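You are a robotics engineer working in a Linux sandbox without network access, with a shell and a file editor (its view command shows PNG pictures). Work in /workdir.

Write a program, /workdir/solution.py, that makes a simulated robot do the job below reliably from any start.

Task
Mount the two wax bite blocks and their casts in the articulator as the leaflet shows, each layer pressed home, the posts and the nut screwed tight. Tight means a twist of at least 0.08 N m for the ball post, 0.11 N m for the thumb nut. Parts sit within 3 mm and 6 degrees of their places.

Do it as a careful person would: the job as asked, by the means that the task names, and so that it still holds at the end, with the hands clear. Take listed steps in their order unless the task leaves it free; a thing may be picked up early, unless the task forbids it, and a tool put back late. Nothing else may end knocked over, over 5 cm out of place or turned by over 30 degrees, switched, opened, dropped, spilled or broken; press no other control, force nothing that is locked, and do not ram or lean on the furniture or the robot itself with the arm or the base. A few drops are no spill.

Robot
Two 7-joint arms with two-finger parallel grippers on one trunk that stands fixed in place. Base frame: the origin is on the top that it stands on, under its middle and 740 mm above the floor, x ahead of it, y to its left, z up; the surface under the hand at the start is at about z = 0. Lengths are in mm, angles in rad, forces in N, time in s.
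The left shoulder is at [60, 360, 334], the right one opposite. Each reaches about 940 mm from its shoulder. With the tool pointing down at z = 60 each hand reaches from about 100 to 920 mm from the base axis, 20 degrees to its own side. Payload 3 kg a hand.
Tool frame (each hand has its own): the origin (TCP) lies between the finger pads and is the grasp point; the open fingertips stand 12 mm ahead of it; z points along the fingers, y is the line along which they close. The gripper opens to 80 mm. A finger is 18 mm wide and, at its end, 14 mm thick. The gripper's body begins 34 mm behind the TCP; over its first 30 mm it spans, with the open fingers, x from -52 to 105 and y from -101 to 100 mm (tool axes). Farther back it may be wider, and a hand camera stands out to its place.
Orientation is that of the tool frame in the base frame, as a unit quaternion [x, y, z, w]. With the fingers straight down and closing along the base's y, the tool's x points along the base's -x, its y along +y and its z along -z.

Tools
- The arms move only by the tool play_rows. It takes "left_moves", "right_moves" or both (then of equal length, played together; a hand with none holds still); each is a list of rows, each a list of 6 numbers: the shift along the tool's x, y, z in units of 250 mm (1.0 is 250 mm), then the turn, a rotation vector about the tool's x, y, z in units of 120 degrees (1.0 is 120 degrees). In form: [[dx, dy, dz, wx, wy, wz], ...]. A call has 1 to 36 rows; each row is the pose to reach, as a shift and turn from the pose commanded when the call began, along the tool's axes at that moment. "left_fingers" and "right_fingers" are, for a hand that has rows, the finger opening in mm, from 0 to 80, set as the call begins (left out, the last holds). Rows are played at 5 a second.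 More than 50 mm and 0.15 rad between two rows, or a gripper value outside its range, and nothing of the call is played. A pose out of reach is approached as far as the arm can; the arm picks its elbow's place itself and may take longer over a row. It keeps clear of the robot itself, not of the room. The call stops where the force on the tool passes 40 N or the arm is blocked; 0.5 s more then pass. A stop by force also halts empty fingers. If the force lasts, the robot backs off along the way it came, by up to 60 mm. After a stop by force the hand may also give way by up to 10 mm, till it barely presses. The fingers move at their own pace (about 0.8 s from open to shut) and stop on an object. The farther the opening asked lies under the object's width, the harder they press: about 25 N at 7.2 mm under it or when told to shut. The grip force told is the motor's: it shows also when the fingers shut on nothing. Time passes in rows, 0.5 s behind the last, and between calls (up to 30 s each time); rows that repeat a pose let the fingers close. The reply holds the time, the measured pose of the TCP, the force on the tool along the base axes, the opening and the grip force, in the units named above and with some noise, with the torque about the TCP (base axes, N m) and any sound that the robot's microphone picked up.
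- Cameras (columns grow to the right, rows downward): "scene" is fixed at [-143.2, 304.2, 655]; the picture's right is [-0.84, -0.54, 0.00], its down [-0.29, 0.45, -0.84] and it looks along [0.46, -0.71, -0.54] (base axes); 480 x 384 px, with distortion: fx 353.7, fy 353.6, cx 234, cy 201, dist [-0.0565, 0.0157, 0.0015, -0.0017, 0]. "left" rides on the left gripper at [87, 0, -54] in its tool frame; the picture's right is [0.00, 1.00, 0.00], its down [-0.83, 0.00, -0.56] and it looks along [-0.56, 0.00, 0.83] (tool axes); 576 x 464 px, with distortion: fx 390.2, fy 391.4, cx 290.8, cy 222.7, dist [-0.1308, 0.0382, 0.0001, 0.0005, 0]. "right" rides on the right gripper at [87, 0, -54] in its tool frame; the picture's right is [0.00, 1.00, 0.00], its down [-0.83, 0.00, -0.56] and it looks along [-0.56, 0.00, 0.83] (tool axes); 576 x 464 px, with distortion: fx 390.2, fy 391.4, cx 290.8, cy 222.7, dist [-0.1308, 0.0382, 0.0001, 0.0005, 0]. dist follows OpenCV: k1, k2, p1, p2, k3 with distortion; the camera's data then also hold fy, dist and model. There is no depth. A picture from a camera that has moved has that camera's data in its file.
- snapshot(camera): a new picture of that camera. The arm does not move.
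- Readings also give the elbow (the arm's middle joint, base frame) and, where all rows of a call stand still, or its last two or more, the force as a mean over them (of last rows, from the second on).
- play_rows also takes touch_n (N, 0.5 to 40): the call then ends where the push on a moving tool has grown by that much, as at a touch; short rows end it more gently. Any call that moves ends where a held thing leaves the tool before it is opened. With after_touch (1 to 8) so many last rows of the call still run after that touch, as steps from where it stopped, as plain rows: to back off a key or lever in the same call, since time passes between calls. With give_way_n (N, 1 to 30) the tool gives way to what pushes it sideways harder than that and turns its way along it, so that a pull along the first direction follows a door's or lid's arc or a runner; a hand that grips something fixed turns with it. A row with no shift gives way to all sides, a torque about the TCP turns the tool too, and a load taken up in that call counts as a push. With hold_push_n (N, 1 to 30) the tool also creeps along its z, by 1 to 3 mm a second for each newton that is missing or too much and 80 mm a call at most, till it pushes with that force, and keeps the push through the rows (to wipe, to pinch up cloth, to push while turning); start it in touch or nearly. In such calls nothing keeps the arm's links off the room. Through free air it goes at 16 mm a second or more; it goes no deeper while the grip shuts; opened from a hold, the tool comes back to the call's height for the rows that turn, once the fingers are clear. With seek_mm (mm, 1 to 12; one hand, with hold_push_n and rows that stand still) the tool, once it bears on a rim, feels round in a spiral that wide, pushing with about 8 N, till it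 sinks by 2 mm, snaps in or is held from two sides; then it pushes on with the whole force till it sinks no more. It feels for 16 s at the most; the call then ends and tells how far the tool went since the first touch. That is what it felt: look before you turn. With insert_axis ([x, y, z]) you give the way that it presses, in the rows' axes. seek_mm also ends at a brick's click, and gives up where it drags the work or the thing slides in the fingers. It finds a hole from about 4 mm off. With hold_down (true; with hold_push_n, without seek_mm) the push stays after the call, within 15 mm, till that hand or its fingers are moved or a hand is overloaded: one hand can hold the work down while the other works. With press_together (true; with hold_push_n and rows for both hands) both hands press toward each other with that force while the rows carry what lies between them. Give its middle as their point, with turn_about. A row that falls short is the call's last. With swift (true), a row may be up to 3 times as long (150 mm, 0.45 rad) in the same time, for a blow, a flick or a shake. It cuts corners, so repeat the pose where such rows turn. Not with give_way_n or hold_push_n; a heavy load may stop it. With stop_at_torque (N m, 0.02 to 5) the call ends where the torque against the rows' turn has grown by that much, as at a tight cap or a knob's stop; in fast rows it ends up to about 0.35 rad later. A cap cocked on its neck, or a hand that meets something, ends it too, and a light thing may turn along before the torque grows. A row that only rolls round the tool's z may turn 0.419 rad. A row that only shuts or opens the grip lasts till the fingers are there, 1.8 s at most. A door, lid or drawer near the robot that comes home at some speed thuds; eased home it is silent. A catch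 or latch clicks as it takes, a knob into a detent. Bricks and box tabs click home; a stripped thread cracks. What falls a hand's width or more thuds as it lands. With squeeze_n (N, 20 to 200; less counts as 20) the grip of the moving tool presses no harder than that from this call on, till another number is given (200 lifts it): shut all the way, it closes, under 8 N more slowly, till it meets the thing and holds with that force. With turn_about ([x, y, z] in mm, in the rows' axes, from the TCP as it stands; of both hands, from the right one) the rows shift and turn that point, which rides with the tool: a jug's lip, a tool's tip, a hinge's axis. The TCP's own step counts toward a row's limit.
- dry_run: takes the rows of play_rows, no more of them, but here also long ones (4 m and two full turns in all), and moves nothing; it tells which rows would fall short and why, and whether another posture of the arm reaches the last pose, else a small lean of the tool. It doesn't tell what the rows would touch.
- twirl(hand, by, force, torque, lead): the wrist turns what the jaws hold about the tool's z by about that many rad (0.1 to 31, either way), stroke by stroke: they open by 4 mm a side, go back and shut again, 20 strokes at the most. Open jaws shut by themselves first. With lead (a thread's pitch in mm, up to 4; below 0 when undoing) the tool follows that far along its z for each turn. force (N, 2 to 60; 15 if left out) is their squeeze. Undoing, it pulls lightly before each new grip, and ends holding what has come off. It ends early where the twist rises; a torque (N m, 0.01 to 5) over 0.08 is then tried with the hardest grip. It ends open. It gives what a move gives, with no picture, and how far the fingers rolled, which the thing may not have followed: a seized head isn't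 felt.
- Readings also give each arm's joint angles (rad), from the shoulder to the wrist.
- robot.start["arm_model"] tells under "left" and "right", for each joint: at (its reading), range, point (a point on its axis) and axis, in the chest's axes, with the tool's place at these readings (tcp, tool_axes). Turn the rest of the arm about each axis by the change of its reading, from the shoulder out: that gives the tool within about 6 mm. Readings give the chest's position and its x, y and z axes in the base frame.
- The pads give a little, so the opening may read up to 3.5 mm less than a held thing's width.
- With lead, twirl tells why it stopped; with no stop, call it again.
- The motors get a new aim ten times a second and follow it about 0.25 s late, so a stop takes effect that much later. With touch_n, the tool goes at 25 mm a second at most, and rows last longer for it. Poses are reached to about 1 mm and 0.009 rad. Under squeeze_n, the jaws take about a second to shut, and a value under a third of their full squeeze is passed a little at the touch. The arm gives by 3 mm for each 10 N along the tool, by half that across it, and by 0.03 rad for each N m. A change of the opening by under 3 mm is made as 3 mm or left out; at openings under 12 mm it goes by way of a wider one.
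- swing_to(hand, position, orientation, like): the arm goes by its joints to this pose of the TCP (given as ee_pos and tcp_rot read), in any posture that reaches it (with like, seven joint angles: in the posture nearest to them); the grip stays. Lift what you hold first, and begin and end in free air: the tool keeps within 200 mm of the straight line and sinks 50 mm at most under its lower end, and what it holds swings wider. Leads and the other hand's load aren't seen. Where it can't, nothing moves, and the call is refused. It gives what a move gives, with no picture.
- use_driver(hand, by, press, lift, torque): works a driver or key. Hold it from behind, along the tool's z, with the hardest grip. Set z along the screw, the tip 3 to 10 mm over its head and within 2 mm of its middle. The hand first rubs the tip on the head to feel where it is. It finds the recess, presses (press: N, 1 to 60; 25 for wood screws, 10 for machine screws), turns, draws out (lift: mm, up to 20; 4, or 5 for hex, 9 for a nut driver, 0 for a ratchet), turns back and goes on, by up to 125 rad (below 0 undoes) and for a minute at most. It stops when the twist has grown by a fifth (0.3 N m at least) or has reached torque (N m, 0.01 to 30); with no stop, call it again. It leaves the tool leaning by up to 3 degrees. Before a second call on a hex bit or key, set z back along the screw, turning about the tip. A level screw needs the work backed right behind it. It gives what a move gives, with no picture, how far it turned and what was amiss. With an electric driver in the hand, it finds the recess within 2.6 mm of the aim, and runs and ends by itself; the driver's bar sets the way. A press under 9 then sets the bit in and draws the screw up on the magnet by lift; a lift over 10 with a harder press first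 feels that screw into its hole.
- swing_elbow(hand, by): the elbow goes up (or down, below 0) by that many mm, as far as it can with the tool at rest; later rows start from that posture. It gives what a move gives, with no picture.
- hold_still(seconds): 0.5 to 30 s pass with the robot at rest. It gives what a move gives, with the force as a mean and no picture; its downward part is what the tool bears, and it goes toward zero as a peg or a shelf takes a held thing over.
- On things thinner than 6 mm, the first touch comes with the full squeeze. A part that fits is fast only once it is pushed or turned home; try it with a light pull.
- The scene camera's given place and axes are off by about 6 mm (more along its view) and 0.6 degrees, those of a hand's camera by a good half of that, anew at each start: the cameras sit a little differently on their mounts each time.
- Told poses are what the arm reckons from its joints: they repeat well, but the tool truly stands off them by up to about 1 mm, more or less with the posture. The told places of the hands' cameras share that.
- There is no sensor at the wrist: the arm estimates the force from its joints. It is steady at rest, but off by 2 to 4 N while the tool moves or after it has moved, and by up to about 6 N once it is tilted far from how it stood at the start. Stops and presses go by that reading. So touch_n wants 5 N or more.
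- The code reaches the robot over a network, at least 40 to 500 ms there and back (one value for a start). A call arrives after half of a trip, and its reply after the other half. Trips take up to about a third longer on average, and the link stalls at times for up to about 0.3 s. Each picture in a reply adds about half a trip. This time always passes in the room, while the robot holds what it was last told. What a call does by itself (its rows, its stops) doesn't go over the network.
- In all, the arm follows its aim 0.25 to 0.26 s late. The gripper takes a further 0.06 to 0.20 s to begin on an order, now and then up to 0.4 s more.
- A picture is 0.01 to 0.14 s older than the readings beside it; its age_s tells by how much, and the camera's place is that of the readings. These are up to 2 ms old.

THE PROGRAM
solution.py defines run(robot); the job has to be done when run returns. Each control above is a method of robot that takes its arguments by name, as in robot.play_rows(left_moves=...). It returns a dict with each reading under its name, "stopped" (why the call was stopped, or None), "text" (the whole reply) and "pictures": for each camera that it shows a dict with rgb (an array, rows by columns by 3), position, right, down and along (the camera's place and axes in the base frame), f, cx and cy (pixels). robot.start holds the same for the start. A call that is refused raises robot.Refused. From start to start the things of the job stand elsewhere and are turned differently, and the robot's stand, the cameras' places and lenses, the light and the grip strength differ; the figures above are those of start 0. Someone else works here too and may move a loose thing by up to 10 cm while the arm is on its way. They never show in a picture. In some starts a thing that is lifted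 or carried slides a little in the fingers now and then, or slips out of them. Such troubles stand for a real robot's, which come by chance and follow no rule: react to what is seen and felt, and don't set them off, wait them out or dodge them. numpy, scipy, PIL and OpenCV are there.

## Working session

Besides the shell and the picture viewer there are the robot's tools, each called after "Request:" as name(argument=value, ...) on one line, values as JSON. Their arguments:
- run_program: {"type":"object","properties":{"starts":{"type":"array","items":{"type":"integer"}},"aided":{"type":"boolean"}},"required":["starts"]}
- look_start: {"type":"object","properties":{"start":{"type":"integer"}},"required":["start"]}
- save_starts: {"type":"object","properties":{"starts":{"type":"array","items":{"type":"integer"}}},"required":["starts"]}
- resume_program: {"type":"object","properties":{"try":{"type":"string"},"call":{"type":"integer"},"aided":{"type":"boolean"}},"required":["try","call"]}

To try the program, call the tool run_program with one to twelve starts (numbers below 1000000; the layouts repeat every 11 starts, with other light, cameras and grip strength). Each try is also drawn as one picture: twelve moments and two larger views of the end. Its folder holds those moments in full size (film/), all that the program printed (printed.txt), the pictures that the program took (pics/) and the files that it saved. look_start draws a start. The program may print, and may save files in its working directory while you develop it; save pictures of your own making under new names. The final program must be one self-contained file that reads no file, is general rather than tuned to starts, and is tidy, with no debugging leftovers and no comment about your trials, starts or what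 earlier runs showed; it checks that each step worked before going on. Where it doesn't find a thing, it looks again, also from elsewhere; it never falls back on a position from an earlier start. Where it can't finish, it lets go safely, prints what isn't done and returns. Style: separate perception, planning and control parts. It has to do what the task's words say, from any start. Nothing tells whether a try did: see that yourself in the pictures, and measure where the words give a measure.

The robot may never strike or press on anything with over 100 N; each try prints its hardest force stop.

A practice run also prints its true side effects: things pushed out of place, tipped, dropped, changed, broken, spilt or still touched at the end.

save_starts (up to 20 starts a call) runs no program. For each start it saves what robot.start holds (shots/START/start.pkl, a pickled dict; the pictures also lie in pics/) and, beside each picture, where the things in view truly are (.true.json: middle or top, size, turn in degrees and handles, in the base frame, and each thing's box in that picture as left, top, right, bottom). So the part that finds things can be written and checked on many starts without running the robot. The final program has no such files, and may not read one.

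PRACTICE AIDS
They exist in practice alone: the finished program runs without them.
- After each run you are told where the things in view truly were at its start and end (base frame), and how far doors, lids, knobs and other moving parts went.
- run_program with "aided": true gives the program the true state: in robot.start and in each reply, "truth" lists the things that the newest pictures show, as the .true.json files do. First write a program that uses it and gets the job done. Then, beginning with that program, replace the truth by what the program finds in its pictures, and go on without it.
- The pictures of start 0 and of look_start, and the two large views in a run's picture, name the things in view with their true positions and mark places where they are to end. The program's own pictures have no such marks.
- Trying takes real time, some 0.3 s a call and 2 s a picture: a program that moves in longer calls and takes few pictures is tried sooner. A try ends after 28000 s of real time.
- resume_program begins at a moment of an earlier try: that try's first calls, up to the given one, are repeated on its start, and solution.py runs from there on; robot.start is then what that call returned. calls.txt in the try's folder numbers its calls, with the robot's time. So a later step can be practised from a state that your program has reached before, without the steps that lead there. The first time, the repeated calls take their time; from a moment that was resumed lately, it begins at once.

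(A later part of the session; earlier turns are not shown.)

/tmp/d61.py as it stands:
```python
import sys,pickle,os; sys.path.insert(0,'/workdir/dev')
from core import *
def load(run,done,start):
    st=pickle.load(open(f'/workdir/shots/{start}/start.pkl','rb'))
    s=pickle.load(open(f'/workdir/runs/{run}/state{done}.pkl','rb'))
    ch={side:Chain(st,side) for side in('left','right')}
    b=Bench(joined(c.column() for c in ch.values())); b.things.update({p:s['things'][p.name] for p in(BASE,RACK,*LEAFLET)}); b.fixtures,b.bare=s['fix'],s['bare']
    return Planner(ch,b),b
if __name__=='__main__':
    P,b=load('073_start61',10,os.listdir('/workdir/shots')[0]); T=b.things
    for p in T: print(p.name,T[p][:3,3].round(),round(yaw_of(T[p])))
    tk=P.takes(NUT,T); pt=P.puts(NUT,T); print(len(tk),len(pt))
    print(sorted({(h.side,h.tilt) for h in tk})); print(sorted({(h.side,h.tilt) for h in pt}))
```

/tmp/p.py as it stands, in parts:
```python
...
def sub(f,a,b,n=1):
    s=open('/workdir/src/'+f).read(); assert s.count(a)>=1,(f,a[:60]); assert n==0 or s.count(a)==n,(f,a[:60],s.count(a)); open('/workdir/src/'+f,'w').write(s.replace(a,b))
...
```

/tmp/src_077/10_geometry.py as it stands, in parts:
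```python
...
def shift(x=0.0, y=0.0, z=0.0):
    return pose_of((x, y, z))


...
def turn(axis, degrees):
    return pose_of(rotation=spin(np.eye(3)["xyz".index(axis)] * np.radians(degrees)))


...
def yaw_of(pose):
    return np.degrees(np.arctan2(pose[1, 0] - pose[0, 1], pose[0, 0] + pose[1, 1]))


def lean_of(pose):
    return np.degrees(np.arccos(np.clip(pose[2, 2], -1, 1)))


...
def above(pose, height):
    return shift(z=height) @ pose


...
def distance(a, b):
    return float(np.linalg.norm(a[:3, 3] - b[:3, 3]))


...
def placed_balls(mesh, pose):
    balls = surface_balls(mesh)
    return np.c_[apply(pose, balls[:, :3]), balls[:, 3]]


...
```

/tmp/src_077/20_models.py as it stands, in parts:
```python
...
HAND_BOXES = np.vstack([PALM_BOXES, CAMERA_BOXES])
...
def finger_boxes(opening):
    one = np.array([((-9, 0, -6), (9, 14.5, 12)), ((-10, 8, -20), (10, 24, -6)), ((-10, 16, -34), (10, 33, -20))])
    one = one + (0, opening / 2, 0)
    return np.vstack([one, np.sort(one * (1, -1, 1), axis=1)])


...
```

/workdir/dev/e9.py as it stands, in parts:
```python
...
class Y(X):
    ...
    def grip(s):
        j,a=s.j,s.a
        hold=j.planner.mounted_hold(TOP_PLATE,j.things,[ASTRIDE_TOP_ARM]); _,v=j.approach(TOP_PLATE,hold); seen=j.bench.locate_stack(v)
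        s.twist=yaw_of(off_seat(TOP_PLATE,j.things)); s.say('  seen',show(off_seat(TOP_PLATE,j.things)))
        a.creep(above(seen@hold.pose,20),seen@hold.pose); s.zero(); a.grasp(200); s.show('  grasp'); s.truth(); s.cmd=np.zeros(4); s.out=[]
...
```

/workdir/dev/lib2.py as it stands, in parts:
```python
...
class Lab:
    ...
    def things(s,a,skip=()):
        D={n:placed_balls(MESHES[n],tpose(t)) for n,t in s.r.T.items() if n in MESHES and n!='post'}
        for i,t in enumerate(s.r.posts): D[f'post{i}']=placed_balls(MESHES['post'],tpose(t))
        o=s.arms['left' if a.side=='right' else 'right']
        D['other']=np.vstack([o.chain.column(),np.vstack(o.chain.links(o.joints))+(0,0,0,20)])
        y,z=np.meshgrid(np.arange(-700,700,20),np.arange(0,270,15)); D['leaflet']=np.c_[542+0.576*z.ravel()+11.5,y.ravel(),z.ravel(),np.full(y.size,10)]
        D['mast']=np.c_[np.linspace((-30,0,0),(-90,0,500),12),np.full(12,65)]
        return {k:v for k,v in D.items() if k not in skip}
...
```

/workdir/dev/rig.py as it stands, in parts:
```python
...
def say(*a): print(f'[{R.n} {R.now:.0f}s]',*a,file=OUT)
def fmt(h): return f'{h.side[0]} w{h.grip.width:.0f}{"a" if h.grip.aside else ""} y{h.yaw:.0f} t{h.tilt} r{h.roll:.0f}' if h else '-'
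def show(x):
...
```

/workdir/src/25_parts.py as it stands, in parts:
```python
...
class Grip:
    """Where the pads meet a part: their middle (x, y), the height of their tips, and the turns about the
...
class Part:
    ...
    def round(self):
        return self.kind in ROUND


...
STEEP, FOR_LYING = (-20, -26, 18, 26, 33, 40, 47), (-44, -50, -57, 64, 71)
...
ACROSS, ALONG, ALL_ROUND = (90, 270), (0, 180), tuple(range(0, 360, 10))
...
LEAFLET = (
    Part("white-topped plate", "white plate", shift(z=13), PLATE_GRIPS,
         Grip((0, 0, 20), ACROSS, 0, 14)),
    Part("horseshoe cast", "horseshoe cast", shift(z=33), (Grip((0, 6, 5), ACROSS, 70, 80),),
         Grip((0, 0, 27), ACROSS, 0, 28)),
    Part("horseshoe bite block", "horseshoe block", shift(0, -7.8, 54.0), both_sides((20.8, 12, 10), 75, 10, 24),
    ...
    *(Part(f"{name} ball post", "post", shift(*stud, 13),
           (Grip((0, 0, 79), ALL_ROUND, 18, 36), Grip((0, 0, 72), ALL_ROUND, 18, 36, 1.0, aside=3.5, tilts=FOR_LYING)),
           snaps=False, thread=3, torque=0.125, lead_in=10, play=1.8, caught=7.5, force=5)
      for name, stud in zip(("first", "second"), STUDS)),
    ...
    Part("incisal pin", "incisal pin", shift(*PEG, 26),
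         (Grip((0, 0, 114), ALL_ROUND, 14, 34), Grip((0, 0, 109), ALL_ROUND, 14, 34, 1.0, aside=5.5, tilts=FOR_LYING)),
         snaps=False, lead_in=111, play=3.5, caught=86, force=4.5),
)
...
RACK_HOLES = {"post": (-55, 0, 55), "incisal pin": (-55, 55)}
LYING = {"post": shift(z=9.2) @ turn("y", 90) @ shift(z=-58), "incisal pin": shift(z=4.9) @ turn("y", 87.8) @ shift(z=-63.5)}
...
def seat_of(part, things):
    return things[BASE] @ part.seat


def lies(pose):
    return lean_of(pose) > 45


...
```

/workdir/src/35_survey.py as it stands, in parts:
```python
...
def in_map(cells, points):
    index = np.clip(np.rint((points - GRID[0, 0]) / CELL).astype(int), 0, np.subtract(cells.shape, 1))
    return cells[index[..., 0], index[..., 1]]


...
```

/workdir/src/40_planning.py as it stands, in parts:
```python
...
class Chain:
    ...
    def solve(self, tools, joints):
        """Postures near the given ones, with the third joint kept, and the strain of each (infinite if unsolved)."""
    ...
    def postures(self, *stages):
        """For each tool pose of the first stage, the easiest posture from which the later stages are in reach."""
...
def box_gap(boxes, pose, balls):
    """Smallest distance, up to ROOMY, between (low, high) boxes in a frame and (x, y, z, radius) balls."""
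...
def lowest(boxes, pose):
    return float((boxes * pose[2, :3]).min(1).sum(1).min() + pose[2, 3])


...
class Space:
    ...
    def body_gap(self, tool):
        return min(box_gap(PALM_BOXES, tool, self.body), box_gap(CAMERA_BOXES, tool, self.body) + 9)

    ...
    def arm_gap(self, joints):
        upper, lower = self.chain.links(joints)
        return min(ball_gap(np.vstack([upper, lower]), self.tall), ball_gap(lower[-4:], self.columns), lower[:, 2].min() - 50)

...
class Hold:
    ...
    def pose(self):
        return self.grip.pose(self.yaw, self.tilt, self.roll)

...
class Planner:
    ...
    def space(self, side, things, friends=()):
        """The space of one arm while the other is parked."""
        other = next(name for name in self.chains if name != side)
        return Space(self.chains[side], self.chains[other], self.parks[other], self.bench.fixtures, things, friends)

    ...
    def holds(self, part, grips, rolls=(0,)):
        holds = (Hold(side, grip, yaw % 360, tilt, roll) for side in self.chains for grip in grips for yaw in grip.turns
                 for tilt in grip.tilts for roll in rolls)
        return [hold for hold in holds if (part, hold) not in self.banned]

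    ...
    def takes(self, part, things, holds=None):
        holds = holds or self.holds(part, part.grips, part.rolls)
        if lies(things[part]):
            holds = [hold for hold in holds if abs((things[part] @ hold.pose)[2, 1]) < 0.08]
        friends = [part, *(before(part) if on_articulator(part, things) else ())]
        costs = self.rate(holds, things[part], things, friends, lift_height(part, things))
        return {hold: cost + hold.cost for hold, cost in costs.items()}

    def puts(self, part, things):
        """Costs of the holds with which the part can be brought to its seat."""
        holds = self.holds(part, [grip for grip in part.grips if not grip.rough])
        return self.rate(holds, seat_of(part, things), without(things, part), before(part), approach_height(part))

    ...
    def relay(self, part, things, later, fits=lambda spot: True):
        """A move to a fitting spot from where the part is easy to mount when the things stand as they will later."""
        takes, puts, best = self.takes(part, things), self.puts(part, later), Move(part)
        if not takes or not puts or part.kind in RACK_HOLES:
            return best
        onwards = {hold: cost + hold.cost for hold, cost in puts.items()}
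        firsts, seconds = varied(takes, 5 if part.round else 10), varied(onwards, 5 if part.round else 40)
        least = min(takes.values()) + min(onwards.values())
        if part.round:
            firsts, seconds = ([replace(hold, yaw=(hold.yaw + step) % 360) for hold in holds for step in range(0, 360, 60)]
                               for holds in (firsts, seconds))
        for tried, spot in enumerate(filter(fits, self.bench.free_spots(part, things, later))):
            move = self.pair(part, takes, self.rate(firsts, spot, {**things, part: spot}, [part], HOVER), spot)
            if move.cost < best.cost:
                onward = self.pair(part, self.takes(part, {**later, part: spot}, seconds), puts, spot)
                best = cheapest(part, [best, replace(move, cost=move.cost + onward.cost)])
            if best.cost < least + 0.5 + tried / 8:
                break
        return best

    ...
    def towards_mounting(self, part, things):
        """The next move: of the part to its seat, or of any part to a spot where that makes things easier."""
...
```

```bash
cd /workdir; pkill -f ev2.py; sleep 1; free -m; ls runs/079_start60; cat runs/079_start60/trace.txt | tail -30; ls shots | tr '\n' ' '; cat src/35_survey.py
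```

```text
               total        used        free      shared  buff/cache   available
Mem:            3984         291        3736          13         160        3693
Swap:              0           0           0
calls.txt
film
film.png
log.pkl
pics
printed.txt
solution.py
state7.pkl
trace.txt
[355 931s] survey (white-topped plate, horseshoe cast, horseshoe bite block, palate bite block, keyed cast, blue-topped plate, first ball post)
[369 976s] ===== second ball post
[369 976s] towards_mounting second ball post . -> <second ball post inf - > - @None>
[369 976s] SETBACK there is no room to take the second ball post and put it on
[369 976s] come_clear
[369 976s] survey (white-topped plate, horseshoe cast, horseshoe bite block, palate bite block, keyed cast, blue-topped plate, first ball post)
[383 1021s] ===== second ball post
[383 1021s] towards_mounting second ball post . -> <second ball post inf - > - @None>
[383 1021s] SETBACK there is no room to take the second ball post and put it on
[383 1021s] come_clear
[383 1021s] survey (white-topped plate, horseshoe cast, horseshoe bite block, palate bite block, keyed cast, blue-topped plate, first ball post)
[397 1068s] ===== second ball post
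[397 1068s] towards_mounting second ball post . -> <second ball post inf - > - @None>
[397 1068s] SETBACK there is no room to take the second ball post and put it on
[397 1068s] come_clear
Traceback (most recent call last):
  File "solution.py", line 11, in run
    j.persist(j.mount,part); j.mounted.append(part); j.loose_before=j.loose_fits(part)
    ~~~~~~~~~^^^^^^^^^^^^^^
  File "/workdir/src/60_job.py", line 251, in persist
    return step(*arguments)
  File "/workdir/dev/rig.py", line 84, in mount
    say('=====',part.name); _mount(j,part); say('TRUE',truth_line([*j.mounted,part]),'loose',j.loose_fits(part))
                            ~~~~~~^^^^^^^^
  File "/workdir/src/60_job.py", line 268, in mount
    self.put_on(self.bring(part))
                ~~~~~~~~~~^^^^^^
  File "/workdir/src/60_job.py", line 297, in bring
    raise Setback(f"there is no room to take the {part.name} and put it on")
core.Setback: there is no room to take the second ball post and put it on
0 1 10 2 3 4 40 49 5 6 7 8 9 

# ----------------------------------------------------------------------------------------------
# Perception, part 3: what stands where
# ----------------------------------------------------------------------------------------------

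TRUNK = np.c_[np.linspace((-30, 0, 0), (-90, 0, 500), 12), np.full(12, 65)]
LEAFLET_LEAN, LEAFLET_HEIGHT = 30.0, 270.0


def best_fit(fits):
    return max(fits, key=lambda fit: fit.support)


def camera_correction(views):
    """How a hand camera truly sits on its mount, told from where the finger pads show in pictures from one pose."""
    tool, camera = views[0].tool, views[0].camera
    scenes = [(view, finger_mesh(view.opening, (FINGER_PAD,)), []) for view in views]
    offsets = itertools.product((-5, 0, 5), (-9, -3, 3, 9), (-10, 0, 10))
    guesses = [camera @ shift(*offset) @ inverse(camera) @ tool for offset in offsets]
    fit = best_fit(fit_edges(scenes, guess, (2, 2, 4, 0.05, 0.05, 0.05), frame=camera) for guess in guesses)
    fit = fit_edges(scenes, fit.pose, (3, 3, 5, 0.25, 0.25, 0.3), frame=camera, search=False)
    return replace(fit, pose=inverse(CAMERA_MOUNT) @ inverse(fit.pose) @ camera)


def fit_widening(scenes, guess, doubt, frame=None):
    """Fit near the guess, and farther from it if that finds clearly more edges."""
    near, far = (fit_edges(scenes, guess, np.multiply(doubt, scale), frame) for scale in (1, 3))
    if far.support > near.support + 0.05:
        return best_fit([near, fit_edges(scenes, far.pose, doubt, frame)])
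    return near


def measure_held(view, part, in_hand):
    """The pose of a held part in the tool frame."""
    doubt = {"post": (1, 1, 1, 2, 1, 0), "incisal pin": (1, 1, 0.5, 2, 0.1, 0)}.get(part.kind, (2, 1, 1, 2.5, 2, 2))
    scenes, guess = [(view, part.mesh, [own_fingers(view)])], view.tool @ in_hand
    fit = fit_widening(scenes, guess, doubt, view.tool)
    for slide in (4, 8, 12, 16, 20, 24) if fit.support < 0.7 else ():
        slid = fit_edges(scenes, above(guess, -slide), np.add(doubt, (0, 0, 1, 0, 1, 0)), view.tool)
        fit = slid if slid.support > fit.support + 0.08 else fit
    if fit.support < 0.33:
        raise Setback(f"the {part.name} does not sit in the fingers as it was taken")
    return inverse(view.tool) @ fit.pose


def measure_tip(view, in_hand):
    """The held pin can swing about the line between the pads; how far it has, only its tip on a plain ground tells."""
    line = outline(view, PIN.mesh, view.tool @ in_hand, spacing=1.0)
    points, normals = (values[line.points[:, 2] < 5.1] for values in (line.points, line.normals))
    if len(points) < 6:
        return in_hand
    normals = normals * np.sign(((view.project(apply(view.tool @ in_hand, points))
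                                  - view.project(apply(view.tool @ in_hand, (0, 0, 8)))) * normals).sum(1, keepdims=True))

    def merit(pose):
        profiles = edge_profiles(view, view.project(apply(view.tool @ pose, points)), normals, 7)
        return profiles[:, 7].mean() - profiles[:, 11:].max(1).mean() / 2

    return max((turn("y", swing) @ in_hand for swing in np.arange(-5, 5, 0.1)), key=merit)


def resting_doubt(part, pose, reach):
    """How far a part that stands or lies on the bench, or stands in the rack, may be off a guess; and the frame of that."""
    if lies(pose):
        return (1, reach, reach, reach, 1, 0), pose @ shift(z=60)
    lean = 3.0 if part is PIN else 0.1
    return (reach, reach, 0.5, lean, lean, 0 if part.round else 1.5 * reach), pose


def union_mesh(parts):
    return Mesh(*[apply(part.seat, loft) for part in parts for loft in part.mesh.lofts])


def room_map(free, balls):
    """For each cell of the grid, how far it is to a cell that is not free or lies under a ball."""
    free = free.astype(np.uint8)
    for row, column, radius in np.rint(np.c_[balls[:, :2] - GRID[0, 0], balls[:, 3] + 1] / CELL).astype(int).tolist():
        cv2.circle(free, (column, row), radius, 0, -1)
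    return cv2.distanceTransform(free, cv2.DIST_L2, 5) * CELL


def in_map(cells, points):
    index = np.clip(np.rint((points - GRID[0, 0]) / CELL).astype(int), 0, np.subtract(cells.shape, 1))
    return cells[index[..., 0], index[..., 1]]


class Bench:
    """The poses of the parts, balls (x, y, z, radius) that fill everything else, and the cells of bare mat."""

    def __init__(self, pedestals):
        self.pedestals = pedestals
        self.things, self.fixtures, self.bare = {}, TRUNK, np.zeros(GRID.shape[:2], bool)

    # From above

    def survey(self, overview, mounted):
        """Find the articulator with its mounted parts, the loose parts, and what else is in the way."""
        built, loose = [BASE, *mounted], [part for part in LEAFLET if part not in mounted]
        base = self.find_stand(overview, BASE, union_mesh(built))
        found = {part: base @ part.seat for part in built}
        if any(part.kind in RACK_HOLES for part in loose):
            found[RACK] = self.find_stand(overview, RACK, RACK.mesh)
        self.find_loose(overview, found, [(part, *guess) for part in loose for guess in self.guesses(overview, part, found)])
        self.find_loose(overview, found, [(part, *guess) for part in loose if part not in found and part.kind in LYING
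                                          for guess in overview.rod_guesses(part.kind, base)])
        missing = [part.name for part in loose if part not in found]
        if missing:
            raise NotFound(f"not found: the {' and the '.join(missing)}")
        self.things.update(found)
        self.map_room(overview.mat([(part.mesh, pose) for part, pose in self.things.items()]))

    def find_stand(self, overview, part, mesh):
        guesses = [pose for _, pose in overview.guesses(part.kind)] + ([self.things[part]] if part in self.things else [])
        fit = best_fit([Fit(NOWHERE), *(overview.fit(mesh, guess, *resting_doubt(part, guess, 3)) for guess in guesses)])
        if fit.support < 0.5:
            raise NotFound(f"not found: the {part.name}")
        return fit.pose

    def guesses(self, overview, part, found):
        """The (match, pose) pairs that are worth a fit: by hue and shape or in the rack, and where it was left."""
        if part.kind in RACK_HOLES:
            guesses = [(0.7, hole) for hole in rack_holes(part, found)]
        else:
            guesses = overview.guesses(part.kind, found[BASE])
        if part in self.things and on_articulator(part, self.things):
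            guesses.append((0.8, found[BASE] @ inverse(self.things[BASE]) @ self.things[part]))
        elif part in self.things and self.things[part][2, 3] < 2:
            guesses.append((0.6, self.things[part]))
        return guesses

    def find_loose(self, overview, found, guesses):
        """Fit the (part, match, pose) guesses, and add the best one for each part and place to what is found."""
        hiders = [(part.mesh, pose) for part, pose in found.items() if part is RACK or on_articulator(part, found)]
        finds = [(on_articulator(part, {**found, part: fit.pose}), match + fit.support, part, fit.pose)
                 for part, match, guess in guesses
                 for fit in [overview.fit(part.mesh, guess, *resting_doubt(part, guess, 3), hiders)] if fit.support > 0.47]
        for _, merit, part, pose in sorted(finds, key=lambda find: find[:2], reverse=True):
            rivals = [found[other] for other in found if other is not RACK and not on_articulator(other, found)]
            if merit > 1.25 and part not in found and all(distance(pose, rival) > 15 for rival in rivals):
                found[part] = self.by_keys(overview, part, pose)

    @staticmethod
    def by_keys(overview, part, pose):
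        """A plate looks the same when turned half round, but for its keys."""
        if part.kind not in KEY_MARKS:
            return pose
        ways = [overview.fit(part.mesh, way, *resting_doubt(part, way, 3)).pose for way in (pose, pose @ turn("z", 180))]
        return max(ways, key=lambda way: overview.fit(KEY_MARKS[part.kind], way, (0.7, 0.7, 0.3, 0.1, 0.1, 2)).support)

    def map_room(self, mat):
        """The leaflet leans back from the far end of the mat. Other things are taken to be low near the articulator
        and tall away from it."""
        base, (x, y) = self.things[BASE][:2, 3], GRID.transpose(2, 0, 1)
        self.bare = mat > 0.5
        foot = np.median((x * self.bare).max(0)[np.abs(y[0] - base[1]) < 180])
        along, z = (side.ravel() for side in np.meshgrid(np.arange(-700, 700, 15), np.arange(0, LEAFLET_HEIGHT, 12)))
        leaflet = np.c_[foot + 11 + z * np.tan(np.radians(LEAFLET_LEAN)), along, z, np.full(len(z), 10)]
        taken = cv2.morphologyEx((mat < 0.5).astype(np.uint8), cv2.MORPH_OPEN, disc(2))
        cells = GRID[::6, ::6][taken[::6, ::6] > 0]
        cells = cells[(cells[:, 0] < foot - 10) & (cdist(cells, self.pedestals[:, :2]).min(1) > 100)]
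        heights = np.clip(1.5 * (np.linalg.norm(cells - base, axis=1) - 350), 30, 240)
        tops = np.c_[cells, heights - 9, np.full(len(cells), 9)]
        self.fixtures = joined([TRUNK, leaflet, tops, tops[heights > 100] * (1, 1, 0.55, 1)])

    def free_spots(self, part, *layouts):
        """Poses on the mat in which the part has most room in all of these layouts, the best first."""
        balls = joined([self.pedestals, self.fixtures, *(placed_balls(other.mesh, pose) for things in layouts
                                                         for other, pose in without(things, part).items())])
        balls = balls[balls[:, 2] < 200]
        to_any, to_tall = room_map(self.bare, balls), room_map(np.ones_like(self.bare), balls[balls[:, 2] + balls[:, 3] > 55])
        spots = GRID[::5, ::5][to_any[::5, ::5] > 10]
        spots, found = spots[np.linalg.norm(spots - self.things[BASE][:2, 3], axis=1) < 400], []
        for yaw in (0,) if part.round else yaw_of(self.things[part]) + np.arange(0, 360, 45):
            room = in_map(to_any, spots[:, None] + placed_balls(part.mesh, turn("z", yaw))[:, :2]).min(1)
            merit = np.where(room > 8, np.minimum(room, 30) + np.minimum(in_map(to_tall, spots), 125) / 2, 0)
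            for rank in range(8):
                if merit.max(initial=0) > 0:
                    spot = spots[merit.argmax()]
                    found.append((rank, -merit.max(), shift(*spot) @ turn("z", yaw)))
                    merit[np.linalg.norm(spots - spot, axis=1) < 45] = 0
        return [pose for *_, pose in sorted(found, key=lambda item: item[:2])]

    # From close by

    def hiders(self, view, *parts):
        """The bodies that may hide these parts."""
        return [own_fingers(view), *((other.mesh, pose) for other, pose in self.things.items()
                                     if other not in parts and distance(pose, self.things[parts[0]]) < 220)]

    def locate(self, view, part, doubt=None, pivot=0.0):
        """Measure a part near where it is taken to be; its lean is in doubt about a point so far up its axis."""
        guess = self.things[part]
        doubt, frame = (doubt, guess @ shift(z=pivot)) if doubt else resting_doubt(part, guess, 2.5)
        fit = fit_widening([(view, part.mesh, self.hiders(view, part))], guess, doubt, frame)
        if fit.support < 0.4:
            raise Setback(f"the {part.name} is not where it was")
        self.things[part] = fit.pose
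        return fit.pose

    def locate_resting(self, view, part):
        """Measure a part that is to be taken; the foot of one in the rack is where its hole is."""
        if rack_hole_at(part, self.things[part], self.things) is None:
            return self.locate(view, part)
        self.locate(view, RACK)
        self.things[part] = min(rack_holes(part, self.things), key=functools.partial(distance, self.things[part]))
        return self.locate(view, part, (0.3, 0.3, 0.05, 3, 3, 0) if part is PIN else (1, 1, 0.5, 0.1, 0.1, 0), 15)

    def locate_articulator(self, view, part):
        """Measure the base together with what has been mounted on it before this part."""
        scene = (view, union_mesh(before(part)), self.hiders(view, *before(part)))
        fit = fit_edges([scene], at_height(level(self.things[BASE]), 0.2), (2, 2, 0.7, 0.05, 0.05, 1))
        if fit.support < 0.36:
            raise Setback("the articulator is not where it was")
        self.things.update({other: level(fit.pose) @ other.seat for other in before(part)})

    def locate_group(self, view, parts, guess, doubt, pivot):
        """Where the base would stand if these parts sat exactly on their seats, judged at the height of the pivot."""
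        fit = fit_edges([(view, union_mesh(parts), self.hiders(view, *parts))], guess, doubt, above(guess, pivot))
        if fit.support < 0.36:
            raise Setback("the articulator is not where it was")
        return above(level(fit.pose @ shift(z=pivot)), -pivot)

    def locate_stack(self, view):
        """Measure the firm parts of the articulator and, apart from them, the upper layers, which can turn on the wax."""
        built = {part: inverse(self.things[BASE]) @ pose for part, pose in self.things.items()
                 if part is not RACK and on_articulator(part, self.things)}
        self.locate_articulator(view, TOP_PLATE)
        base = self.locate_group(view, [part for part in FIRM if part in built], self.things[BASE], (1.5, 1.5, 0.7, 0.3, 0.3, 0.5), 140)
        self.things.update({part: base @ pose for part, pose in built.items()})
        upper = self.locate_group(view, UPPER, base, (1.5, 1.5, 0.7, 0.5, 0.5, 3), 110)
        self.things.update({part: upper @ part.seat for part in UPPER})
        return self.things[TOP_PLATE]

    def inspect(self, view, part):
        """Measure a part that has been put on the articulator, and the articulator in the same picture."""
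        self.locate_articulator(view, part)
        if part is PIN:
            return self.locate(view, PIN, (1, 1, 1, 1.5, 1.5, 0), PIN.lead_in - 8)
        return self.locate(view, part, (1, 1, 2, 1, 1, 0 if part.round else 2))
```

```bash
cd /workdir; cat src/20_models.py | sed -n 60,102p; cat src/50_control.py; cat > /tmp/lr.py <<'E'
import sys; sys.path.insert(0,'/tmp')
from d61 import *
def fmt(h): return f'{h.side[0]} w{h.grip.width:.0f}{"a" if h.grip.aside else ""} y{h.yaw:.0f} t{h.tilt} r{h.roll:.0f}' if h else '-'
if __name__=='__main__':
    P,b=load('079_start60',7,'5'); T=b.things
    for p in T: print(p.name,T[p][:3,3].round(),round(yaw_of(T[p])),round(lean_of(T[p])))
    part=LEAFLET[7]
    print(T[part].round(2))
    hs=[h for h in P.holds(part,part.grips) if abs((T[part]@h.pose)[2,1])<0.08]
    print(len(hs),sorted({(h.yaw,h.tilt) for h in hs if h.tilt in FOR_LYING}))
    tk=P.takes(part,T); pt=P.puts(part,T); print(len(tk),len(pt))
    print([(fmt(h),round(c,1)) for h,c in tk.items()]); print(sorted({(h.side,h.tilt) for h in pt}))
E
python /tmp/lr.py
```

```text
    "incisal table": Mesh(lathe([(14.7, 0), (14.5, 9.5), (16, 9.6), (16, 13)], sides=28)),
    "top arm": Mesh(
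        slab(rounded(mirrored([(12, -81), (16, -30), (16, 40), (62, 52), (62, 76)]), 3), 9.2, 17, (0, 60)),
        *[spot(3.4, 17, 0, y) for y in (0, 18, PEG[1])], lathe([(8.8, 0), (8.8, 9.2)], *PEG, 12),
        *[lathe([(10.2, 0), (10.2, 9.2)], x, y, 12) for x, y in STUDS]),
    "thumb nut": Mesh(lathe([(8, 0), (8, 4), (13.1, 4.1), (13.1, 14.8)], sides=24), spot(3.2, 14.8)),
    "incisal pin": Mesh(lathe([(0.8, 0), (2.9, 5), (2.9, 113), (7, 113.1), (7, 127)], sides=14)),
    "rack": Mesh(block((-22, 22), (-78, 78), (0, 34))),
}


# ----------------------------------------------------------------------------------------------
# The hand, in the tool frame
# ----------------------------------------------------------------------------------------------

DOWN = turn("y", 180)
PAD_CENTRE = 3.0
PALM_BOXES = np.array([
    ((-19, -100, -60), (19, 100, -35)), ((-25, -102, -112), (25, 102, -60)), ((-31, -45, -112), (31, 45, -60)),
    ((-52, -19, -84), (0, 19, -45)), ((-47, -30, -190), (47, 30, -110)), ((-33, -47, -190), (33, 47, -110)),
    ((-38, -93, -162), (38, 0, -112)), ((-6, 0, -127), (6, 104, -110))], float)
CAMERA_BOXES = np.array([
    ((0, -8, -100), (55, 8, -78)), ((55, -8, -90), (80, 8, -66)),
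    ((76, -18, -84), (105, 18, -47)), ((100, -18, -76), (114, 18, -58))], float)
HAND_BOXES = np.vstack([PALM_BOXES, CAMERA_BOXES])
FINGER_PAD = ((8.7, 0.1, 9.6, -5.6), (8.5, 0.2, 9.6, 9.7), (5.8, 0.2, 10.2, 11.9))
FINGER_BACK = ((8.8, 9.6, 14.4, -5.8), (8.7, 9.5, 14.3, 8.5), (7.3, 9.8, 14.5, 10.8))
FINGER_SHANK = ((10, 23, 33, -34), (9.2, 8.2, 15.5, -5.9))


def finger_mesh(opening, pieces=(FINGER_PAD, FINGER_BACK, FINGER_SHANK)):
    return Mesh(*[[[(x, side * (opening / 2 + y), z) for x, y in ((w, inner), (w, outer), (-w, outer), (-w, inner))]
                   for w, inner, outer, z in piece] for piece in pieces for side in (1, -1)])


def finger_boxes(opening):
    one = np.array([((-9, 0, -6), (9, 14.5, 12)), ((-10, 8, -20), (10, 24, -6)), ((-10, 16, -34), (10, 33, -20))])
    one = one + (0, opening / 2, 0)
    return np.vstack([one, np.sort(one * (1, -1, 1), axis=1)])


def gripper_boxes(opening):
    return np.vstack([HAND_BOXES, finger_boxes(opening)])


# ----------------------------------------------------------------------------------------------
# Control of one arm
# ----------------------------------------------------------------------------------------------

PITCH = 1.0


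class Arm:
    def __init__(self, robot, side, sounds):
        self.robot, self.side, self.sounds = robot, side, sounds
        self.chain = Chain(robot.start, side)
        self.correction, self.mat = np.eye(4), None
        self.note(robot.start)

    def note(self, reply):
        side = self.side
        self.pose = pose_of(reply[f"{side}_ee_pos"], Rotation.from_quat(reply[f"{side}_tcp_rot"]).as_matrix())
        self.joints = np.array(reply[f"{side}_joint angles"])
        self.force, self.torque = np.array(reply[f"{side}_ft_force"]), np.array(reply[f"{side}_torque"])
        self.opening, self.gripping = reply[f"{side}_width"], reply[f"{side}_grasp_force"] > 5
        self.stopped, self.fell_short = reply.get("stopped"), "out of reach" in reply["text"]
        self.listen(reply)

    def listen(self, reply):
        self.sounds += re.findall(r"snap|pop|crack|thud", " ".join(re.findall(r"heard:.*", reply["text"])))
        return reply

    def look(self):
        picture = self.listen(self.robot.snapshot(camera=self.side))["pictures"][self.side]
        return View(picture, self.correction, self.opening)

    def rows(self, targets, pace, spin_pace):
        """Rows that lead through the targets in steps of at most pace mm and spin_pace degrees."""
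        poses = [self.pose]
        for target in targets:
            start = poses[-1]
            count = int(np.ceil(max(distance(start, target) / pace, angle(start, target) / spin_pace, 1e-6)))
            poses += [between(start, target, (index + 1) / count) for index in range(count)]
        steps = [inverse(self.pose) @ pose for pose in poses[1:]]
        return [[*map(float, step[:3, 3] / 250), *map(float, spin_of(step) / np.radians(120))] for step in steps]

    def play(self, rows, fingers=None, **options):
        options[f"{self.side}_moves"] = rows
        if fingers is not None:
            options[f"{self.side}_fingers"] = float(fingers)
        self.note(self.robot.play_rows(**options))

    def can_reach(self, *targets):
        reply = self.listen(self.robot.dry_run(**{f"{self.side}_moves": self.rows(targets, 1000, 80)}))
        return "fall short" not in reply["text"]

    def glide(self, *targets, pace=20.0, spin_pace=7.0, rest=1, **options):
        """Move in straight lines; returns whether the arm ran to the end without a stop."""
        rows = self.rows(targets, pace, spin_pace)
        if len(rows) + rest > 36:
            return self.glide(*targets, pace=pace * 1.15, spin_pace=min(spin_pace * 1.15, 8.4), rest=rest, **options)
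        self.play(rows + rows[-1:] * rest, **options)
        if self.fell_short and (distance(self.pose, targets[-1]) > 2 or angle(self.pose, targets[-1]) > 2):
            self.stopped = self.stopped or "out of reach"
        return not self.stopped

    def arrive(self, target, **options):
        """Move through free air and make sure that the tool is there."""
        self.glide(target, rest=2, **options)
        if not self.stopped and (distance(self.pose, target) > 0.3 or angle(self.pose, target) > 0.25):
            self.glide(target, rest=2)
        if self.stopped or distance(self.pose, target) > 2 or angle(self.pose, target) > 1.5:
            raise Setback(f"the {self.side} hand did not get where it should ({self.stopped or 'out of reach'})")

    def set_fingers(self, opening, **options):
        self.play([[0.0] * 6] * 4, opening, **options)

    def swing(self, joints):
        """Go by the joints; where the robot refuses that, lead the tool along the same way."""
        tools = self.chain.forward(np.linspace(self.joints, joints, 9)[1:])[0]
        try:
            self.note(self.robot.swing_to(hand=self.side, position=tools[-1, :3, 3].tolist(), like=joints.tolist(),
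                                          orientation=Rotation.from_matrix(tools[-1, :3, :3]).as_quat().tolist()))
        except self.robot.Refused:
            if not self.can_reach(*tools):
                raise Blocked(f"the {self.side} arm cannot get there") from None
            for pair in tools.reshape(-1, 2, 4, 4):
                if not self.glide(*pair):
                    break
        if self.stopped or distance(self.pose, tools[-1]) > 10:
            raise Setback(f"the {self.side} arm was stopped on its way")

    def creep(self, *targets, touch=9.0):
        """Move at a pace at which a touch does no harm; returns whether nothing was touched."""
        return self.glide(*targets, pace=5.0, spin_pace=4.0, rest=2, touch_n=touch)

    def open_to(self, opening):
        for _ in range(3):
            if abs(self.opening - opening) > 2:
                self.set_fingers(opening)

    def grasp(self, squeeze):
        """Shut the fingers and wait until they stand still."""
        for _ in range(4):
            before = self.opening
            self.set_fingers(0, squeeze_n=squeeze)
            if abs(self.opening - before) < 0.4:
                break

    def press(self, limit, floor, step=1.2, until=lambda: False):
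        """Push down step by step, giving way sideways, until the load reaches the limit, the tool is down at the
        floor or the condition holds. Returns the load."""
        unloaded, drift, load = self.force, np.zeros(2), np.zeros(3)
        for _ in range(30):
            aside = np.zeros(2)
            if load[2] > 3.5:
                drift += 0.05 * load[:2]
                aside = np.clip(drift + 0.1 * load[:2], -1, 1)
            self.glide(shift(*aside, -step) @ self.pose, rest=2)
            load = self.force - unloaded
            if self.stopped or load[2] >= limit or self.pose[2, 3] < floor or until():
                break
        return load

    def seek(self, force):
        """Feel round on a rim until the load sinks into the hole below."""
        self.play([[0.0] * 6] * 3, hold_push_n=force, seek_mm=4, insert_axis=(-self.pose[2, :3]).tolist())

    def twirl(self, degrees, squeeze, torque):
        """One screwing stroke, which ends with the fingers open; returns whether the torque was reached."""
        self.note(self.robot.twirl(hand=self.side, by=float(np.radians(degrees)), force=squeeze, torque=torque, lead=PITCH))
        return "torque asked" in (self.stopped or "")

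    def ease(self, load):
        """Take a load off the tool."""
        self.glide(shift(*load / 3.3) @ self.pose, pace=2.0)
articulator base [ 308. -150.   -1.] -89 0
post holder [ 319. -379.   -1.] 88 0
white-topped plate [ 308. -150.   12.] -89 0
horseshoe cast [ 308. -150.   32.] -89 0
horseshoe bite block [ 300. -150.   53.] -89 0
palate bite block [ 300. -150.   73.] -89 0
keyed cast [ 308. -150.   86.] -89 0
blue-topped plate [ 308. -150.  108.] -89 0
first ball post [ 373. -199.   13.] -89 0
second ball post [ 256. -264.   10.] -127 91
incisal table [371.  48.   1.] 0 0
top arm [ 473. -159.   -1.] 0 0
thumb nut [321.  62.   2.] 0 0
incisal pin [ 376. -379.    6.] 88 7
[[ 1.0000e-02  8.0000e-01 -6.0000e-01  2.5645e+02]
 [ 1.0000e-02 -6.0000e-01 -8.0000e-01 -2.6422e+02]
 [-1.0000e+00  0.0000e+00 -1.0000e-02  9.7900e+00]
 [ 0.0000e+00  0.0000e+00  0.0000e+00  1.0000e+00]]
64 [(0, -57), (0, -50), (0, -44), (0, 64), (0, 71), (180, -57), (180, -50), (180, -44), (180, 64), (180, 71)]
0 524
[]
[('left', -57), ('left', -50), ('left', -44), ('left', -26), ('left', -20), ('left', -14), ('left', -7), ('left', 0), ('left', 10), ('left', 18), ('left', 26), ('left', 33), ('left', 40), ('left', 47), ('left', 64), ('left', 71), ('right', -57), ('right', -50), ('right', -44), ('right', -26), ('right', -20), ('right', -14), ('right', -7), ('right', 0), ('right', 10), ('right', 18), ('right', 26), ('right', 33), ('right', 40), ('right', 47), ('right', 64), ('right', 71)]
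```

```bash
cd /workdir; cat > /tmp/why2.py <<'E'
import sys; sys.path.insert(0,'/tmp')
from lr import *
def why(pl,W,part,pose,rise,friends,H,n=12):
    rows=[]
    for side in('left','right'):
        sp=pl.space(side,W,friends); named={p.name:placed_balls(p.mesh,q) for p,q in W.items()}
        F=pl.bench.fixtures; named.update(trunk=F[:12],leaflet=F[F[:,3]==10],clutter=F[F[:,3]==9])
        Hs=[h for h in H if h.side==side]
        if not Hs: continue
        T=np.array([pose@h.pose for h in Hs]); J,S=sp.chain.postures(*(shift(z=z)@T for z in(rise,rise/2,0)))
        for h,t,j,s in zip(Hs,T,J,S):
            g={'body':min(sp.body_gap(above(t,z)) for z in(0,rise/2,rise))}
            for k,b in named.items():
                fr=any(k==p.name for p in friends)
                x=min(box_gap(HAND_BOXES,shift(z=z)@t,b) for z in(0,rise/2,rise)); g['H '+k]=max(x,2*x-3) if fr else x
                if not fr: g['F '+k]=2*box_gap(finger_boxes(h.grip.opening),t,b)
            g['floor']=lowest(HAND_BOXES,t)
            if np.isfinite(s): g['arm']=min(sp.arm_gap(j),sp.arm_gap(sp.chain.solve(t,j)[0][0]))
            w=sorted(g,key=g.get)[:3]; rows.append((g[w[0]],f'   {fmt(h):22s} strain {s:.1f} '+', '.join(f'{k} {g[k]:.0f}' for k in w)+f' fingerlow {lowest(finger_boxes(18),t):.1f} tcp {t[:3,3].round()}'))
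    for r in sorted(rows,reverse=True)[:n]: print(r[1])
if __name__=='__main__':
    P,b=load('079_start60',7,'5'); T=b.things; part=LEAFLET[7]
    hs=[h for h in P.holds(part,part.grips) if abs((T[part]@h.pose)[2,1])<0.08 and h.tilt in FOR_LYING]
    why(P,T,part,T[part],50,[part],hs,20)
E
python /tmp/why2.py; sed -n 1,60p src/20_models.py
```

```text
   r w18a y180 t71 r0     strain inf body -52, H clutter -5, F post holder -1 fingerlow 0.9 tcp [ 206. -332.   15.]
   l w18a y180 t71 r0     strain 2.5 body -52, arm -45, H clutter -5 fingerlow 0.9 tcp [ 206. -332.   15.]
   r w18a y180 t64 r0     strain inf body -65, H clutter -15, F post holder -1 fingerlow 0.3 tcp [ 205. -333.   15.]
   l w18a y180 t64 r0     strain 3.0 body -65, arm -50, H clutter -15 fingerlow 0.3 tcp [ 205. -333.   15.]
   r w18a y0 t-57 r0      strain inf body -94, F post holder -0, H clutter -0 fingerlow -0.1 tcp [ 205. -333.   15.]
   r w18a y0 t-50 r0      strain inf body -94, H clutter -3, H post holder 1 fingerlow -0.3 tcp [ 205. -334.   15.]
   l w18a y0 t-57 r0      strain 1.9 body -94, arm -82, F post holder -0 fingerlow -0.1 tcp [ 205. -333.   15.]
   l w18a y0 t-50 r0      strain inf body -94, H clutter -3, H post holder 1 fingerlow -0.3 tcp [ 205. -334.   15.]
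   r w18a y0 t-44 r0      strain inf body -94, H clutter -10, H post holder -0 fingerlow -0.4 tcp [ 204. -334.   14.]
   l w18a y0 t-44 r0      strain inf body -94, H clutter -10, H post holder -0 fingerlow -0.4 tcp [ 204. -334.   14.]
   r w18a y180 t-44 r0    strain inf floor -164, body -89, H clutter -19 fingerlow -27.7 tcp [ 205. -334.    3.]
   l w18a y180 t-44 r0    strain inf floor -164, body -89, H clutter -19 fingerlow -27.7 tcp [ 205. -334.    3.]
   r w18a y180 t-50 r0    strain inf floor -174, body -77, H clutter -19 fingerlow -29.6 tcp [ 205. -334.    3.]
   l w18a y180 t-50 r0    strain inf floor -174, body -77, H clutter -19 fingerlow -29.6 tcp [ 205. -334.    3.]
   r w18a y180 t-57 r0    strain inf floor -183, body -63, H clutter -18 fingerlow -31.2 tcp [ 205. -333.    3.]
   l w18a y180 t-57 r0    strain inf floor -183, body -63, H clutter -18 fingerlow -31.2 tcp [ 205. -333.    3.]
   l w18a y0 t64 r0       strain inf floor -189, body -59, H clutter -16 fingerlow -32.3 tcp [ 205. -333.    3.]
   r w18a y0 t71 r0       strain inf floor -193, body -44, H clutter -22 fingerlow -32.9 tcp [ 206. -332.    3.]
   l w18a y0 t71 r0       strain inf floor -193, body -44, H clutter -22 fingerlow -32.9 tcp [ 206. -332.    3.]
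   r w18a y0 t64 r0       strain 2.7 arm -251, floor -189, body -59 fingerlow -32.3 tcp [ 205. -333.    3.]


# ----------------------------------------------------------------------------------------------
# The kit. In a part's frame x runs across, y to the rear and z up from where the part rests.
# ----------------------------------------------------------------------------------------------

KEYS = ((18, 13), (-18, 13), (0, -16))
STUDS = ((50, 64), (-50, 64))
PEG = (0, -68)
PLATE_OUTLINE = mirrored([(0, -29), (15.3, -27.9), (24.1, -24.9), (30.1, -19.9), (33.7, -12.8), (34.9, 0),
                          (33.7, 12.8), (30.1, 19.9), (24.1, 24.9), (15.3, 27.9), (0, 29)])
CAST_OUTLINE = mirrored([(0, -30.4), (19, -24.9), (33, 2), (33, 20), (25, 28.5)])
CAST_ARCH = [(0, -22), (8.5, -18.4), (15, -9.6), (19.6, 1), (22, 11), (23.5, 23.5)]
WAX_ARCH = [(0, -15.2), (7.6, -12), (14.3, -4.6), (18.7, 5.3), (21.6, 15.5), (23.5, 27.4)]


def keys(z, places=KEYS):
    return [lathe([(3.5, z), (3.2, z + 2.5), (2, z + 5)], x, y, 10) for x, y in places]


def spot(radius, z, x=0, y=0):
    return lathe([(radius, z), (radius, z + 0.05)], x, y, 12)


def heel(side):
    angles = np.arange(8) * np.pi / 4
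    return [np.c_[side * (x + half_width * np.cos(angles)), np.full(8, y), z + half_height * np.sin(angles)]
            for x, half_width, y, z, half_height in ((23.1, 13.2, 21, 15.1, 7.6), (23.8, 9.9, 29, 14.6, 4.9),
                                                     (24.2, 5.5, 33.6, 11.6, 5.5))]


MESHES = {
    "base": Mesh(
        slab(rounded(mirrored([(22, -90), (40, -20), (40, 35), (66, 46), (66, 80)]), 4), 3.5, 13, (0, 60)),
        spot(6.8, 13), *keys(13), lathe([(3.9, 13), (3.6, 16), (2.2, 19)], *PEG, 10),
        *[lathe([(3, 13), (3, 21.5), (2, 22.5)], x, y, 10) for x, y in STUDS]),
    "white plate": Mesh(prism(PLATE_OUTLINE, [(1, 0), (1, 6.5), (0.93, 13.5), (0.99, 19), (0.985, 20)]), *keys(20)),
    "horseshoe cast": Mesh(
        prism(CAST_OUTLINE, [(1, 0), (1, 6.8)]), heel(1), heel(-1),
        sweep(CAST_ARCH, [(8.2, 6.6), (12.8, 14.9), (12.1, 17.6), (-7.9, 19.8), (-12.2, 15), (-8.1, 6.7)]),
        sweep(CAST_ARCH, [(6.4, 19.4), (4.8, 24.9), (3, 26.4), (-3.8, 26.4), (-4.3, 25.3), (-7.7, 19.6)], 0.9, 17)),
    "horseshoe block": Mesh(
        sweep(WAX_ARCH, [(9.3, 0.9), (8.3, 5.8), (-7.9, 6.5), (-9.6, 1.2)]),
        sweep(WAX_ARCH, [(8.2, 5.8), (5.7, 13), (5.9, 17), (4.4, 20.2), (-5, 20.2), (-6.4, 17), (-6, 12), (-8, 5.8)], 0.93)),
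    "palate block": Mesh(
        sweep(WAX_ARCH, [(9.3, 20.1), (7, 15.5), (-6.1, 11.8), (-9.5, 19.7)]),
        sweep(WAX_ARCH, [(6.7, 15.5), (4.9, 3.2), (4.2, 0.8), (-4.6, 0.8), (-6.4, 3.5), (-6.6, 13.1)], 0.94),
        [np.c_[np.array([15.1, 6.3, -6.3, -15.1]) * scale, np.full(4, y), [19.2, 20, 20, 19.2]]
         for scale, y in ((0.3, -8), (1, 26))]),
    "keyed cast": Mesh(
        prism(CAST_OUTLINE, [(1, 8.8), (1, 21.3)]), *keys(21.3),
        sweep([(0, -20), (7, -17.5), (13, -11), (17.5, -2), (20.5, 9), (22, 21)],
              [(6.5, 8.8), (4.5, 2), (0, 0), (-4.5, 2), (-6.5, 8.8)], 1, 11)),
    "blue plate": Mesh(
        prism(PLATE_OUTLINE, [(0.99, 0), (1, 1.5), (1, 6.5), (0.91, 10), (0.99, 14.8)]),
        prism(PLATE_OUTLINE, [(1, 14.8), (1, 20.2)]), *keys(20.2, [(0, 18)]),
        lathe([(3, 20.2), (3, 36), (2, 37)], sides=10)),
    "post": Mesh(lathe([(9, 0), (9, 66), (9.4, 66.5), (9.4, 93), (3, 101), (3, 107), (4.3, 108.5), (5, 111),
                        (4.3, 113.5), (2.5, 115.3), (0.5, 116)])),
    "incisal table": Mesh(lathe([(14.7, 0), (14.5, 9.5), (16, 9.6), (16, 13)], sides=28)),
```

```bash
cd /workdir; cat > /tmp/e1.py <<'E'
import sys; sys.path.insert(0,'/tmp')
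from p import *
sub('25_parts.py','''           (Grip((0, 0, 79), ALL_ROUND, 18, 36), Grip((0, 0, 72), ALL_ROUND, 18, 36, 1.0, aside=3.5, tilts=FOR_LYING)),
''','''           (Grip((0, 0, 79), ALL_ROUND, 18, 36), Grip((0, 0, 72), ALL_ROUND, 18, 36, 1.0, aside=3.8, tilts=FOR_LYING),
            *(Grip((0, 0, z), ALONG, 18, 32, rough=True, aside=1.5, tilts=(-90, 90)) for z in (12, 42, 72))),
''')
sub('25_parts.py','''         (Grip((0, 0, 114), ALL_ROUND, 14, 34), Grip((0, 0, 109), ALL_ROUND, 14, 34, 1.0, aside=5.5, tilts=FOR_LYING)),
''','''         (Grip((0, 0, 114), ALL_ROUND, 14, 34), Grip((0, 0, 109), ALL_ROUND, 14, 34, 1.0, aside=5.5, tilts=FOR_LYING),
          Grip((0, 0, 111), ALONG, 14, 28, rough=True, aside=3, tilts=(-90, 90))),
''')
sub('35_survey.py','''        for yaw in (0,) if part.round else yaw_of(self.things[part]) + np.arange(0, 360, 45):
            room = in_map(to_any, spots[:, None] + placed_balls(part.mesh, turn("z", yaw))[:, :2]).min(1)
''','''        fallen = lies(self.things[part])
        for yaw in (0,) if part.round and not fallen else yaw_of(self.things[part]) + np.arange(0, 360, 45):
            rest = turn("z", yaw) @ (LYING[part.kind] if fallen else np.eye(4))
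            room = in_map(to_any, spots[:, None] + placed_balls(part.mesh, rest)[:, :2]).min(1)
''')
sub('35_survey.py','shift(*spot) @ turn("z", yaw)))','shift(*spot) @ rest))')
sub('40_planning.py','''        if not takes or not puts or part.kind in RACK_HOLES:
            return best
''','''        fallen = lies(things[part])
        if not takes or not puts or (part.kind in RACK_HOLES and not fallen):
            return best
''')
sub('40_planning.py','''        if part.round:
            firsts, seconds = ([replace''','''        if fallen:
            seconds = self.holds(part, [grip for grip in part.grips if grip.tilts == FOR_LYING])
        elif part.round:
            firsts, seconds = ([replace''')
E
python /tmp/e1.py; cat > /tmp/lr2.py <<'E'
import sys,time; sys.path.insert(0,'/tmp')
from why2 import *
P,b=load('079_start60',7,'5'); T=b.things; part=LEAFLET[7]
for i in range(3):
    t=time.time(); m=P.towards_mounting(part,T)
    print(m.part.name,round(m.cost,1),fmt(m.take),fmt(m.put),None if m.goal is None else (m.goal[:3,3].round(),m.goal[:3,2].round(2)),round(time.time()-t,1),'s')
    if not m.take or distance(m.goal,seat_of(part,T))<1: break
    T[m.part]=m.goal
if not m.take:
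    hs=[h for h in P.holds(part,part.grips) if abs((T[part]@h.pose)[2,1])<0.08 and h.grip.rough]
    why(P,T,part,T[part],50,[part],hs,20)
E
python /tmp/lr2.py
```

```text
second ball post inf - - None 12.7 s
   r w18a y180 t90 r0     strain inf body 9, H post holder 16, H articulator base 24 fingerlow 2.0 tcp [ 244. -281.   14.]
   r w18a y0 t-90 r0      strain inf body 3, H post holder 15, F post holder 24 fingerlow 1.6 tcp [ 226. -305.   14.]
   l w18a y0 t-90 r0      strain 0.0 body 3, H post holder 15, arm 22 fingerlow 1.6 tcp [ 226. -305.   14.]
   r w18a y0 t-90 r0      strain inf H blue-topped plate -3, H keyed cast 2, H palate bite block 4 fingerlow 2.0 tcp [ 244. -281.   14.]
   l w18a y0 t-90 r0      strain 0.0 H blue-topped plate -3, H keyed cast 2, H palate bite block 4 fingerlow 2.0 tcp [ 244. -281.   14.]
   r w18a y180 t90 r0     strain inf body -5, H post holder 15, F post holder 24 fingerlow 1.6 tcp [ 226. -305.   14.]
   r w18a y180 t90 r0     strain inf body -14, F post holder -1, H post holder 14 fingerlow 1.3 tcp [ 208. -329.   13.]
   r w18a y0 t-90 r0      strain inf body -27, F post holder -1, H post holder 14 fingerlow 1.3 tcp [ 208. -329.   13.]
   l w18a y0 t-90 r0      strain 0.0 body -27, arm -2, F post holder -1 fingerlow 1.3 tcp [ 208. -329.   13.]
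   l w18a y180 t90 r0     strain 1.2 arm -45, body 9, H post holder 16 fingerlow 2.0 tcp [ 244. -281.   14.]
   l w18a y180 t90 r0     strain 1.3 arm -47, body -5, H post holder 15 fingerlow 1.6 tcp [ 226. -305.   14.]
   l w18a y180 t90 r0     strain 1.5 arm -49, body -14, F post holder -1 fingerlow 1.3 tcp [ 208. -329.   13.]
   r w18a y0 t90 r0       strain inf floor -185, H second ball post -12, H post holder 2 fingerlow -29.0 tcp [ 244. -281.    5.]
   l w18a y0 t90 r0       strain inf floor -185, H second ball post -12, H post holder 2 fingerlow -29.0 tcp [ 244. -281.    5.]
   r w18a y180 t-90 r0    strain inf floor -185, H second ball post -12, H articulator base -3 fingerlow -29.0 tcp [ 244. -281.    5.]
   l w18a y180 t-90 r0    strain inf floor -185, H second ball post -12, H articulator base -3 fingerlow -29.0 tcp [ 244. -281.    5.]
   r w18a y0 t90 r0       strain inf floor -186, H post holder -12, H second ball post -12 fingerlow -29.4 tcp [ 226. -305.    5.]
   l w18a y0 t90 r0       strain inf floor -186, H post holder -12, H second ball post -12 fingerlow -29.4 tcp [ 226. -305.    5.]
   r w18a y180 t-90 r0    strain inf floor -186, H post holder -12, H second ball post -12 fingerlow -29.4 tcp [ 226. -305.    5.]
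   l w18a y180 t-90 r0    strain inf floor -186, H post holder -12, H second ball post -12 fingerlow -29.4 tcp [ 226. -305.    5.]
```

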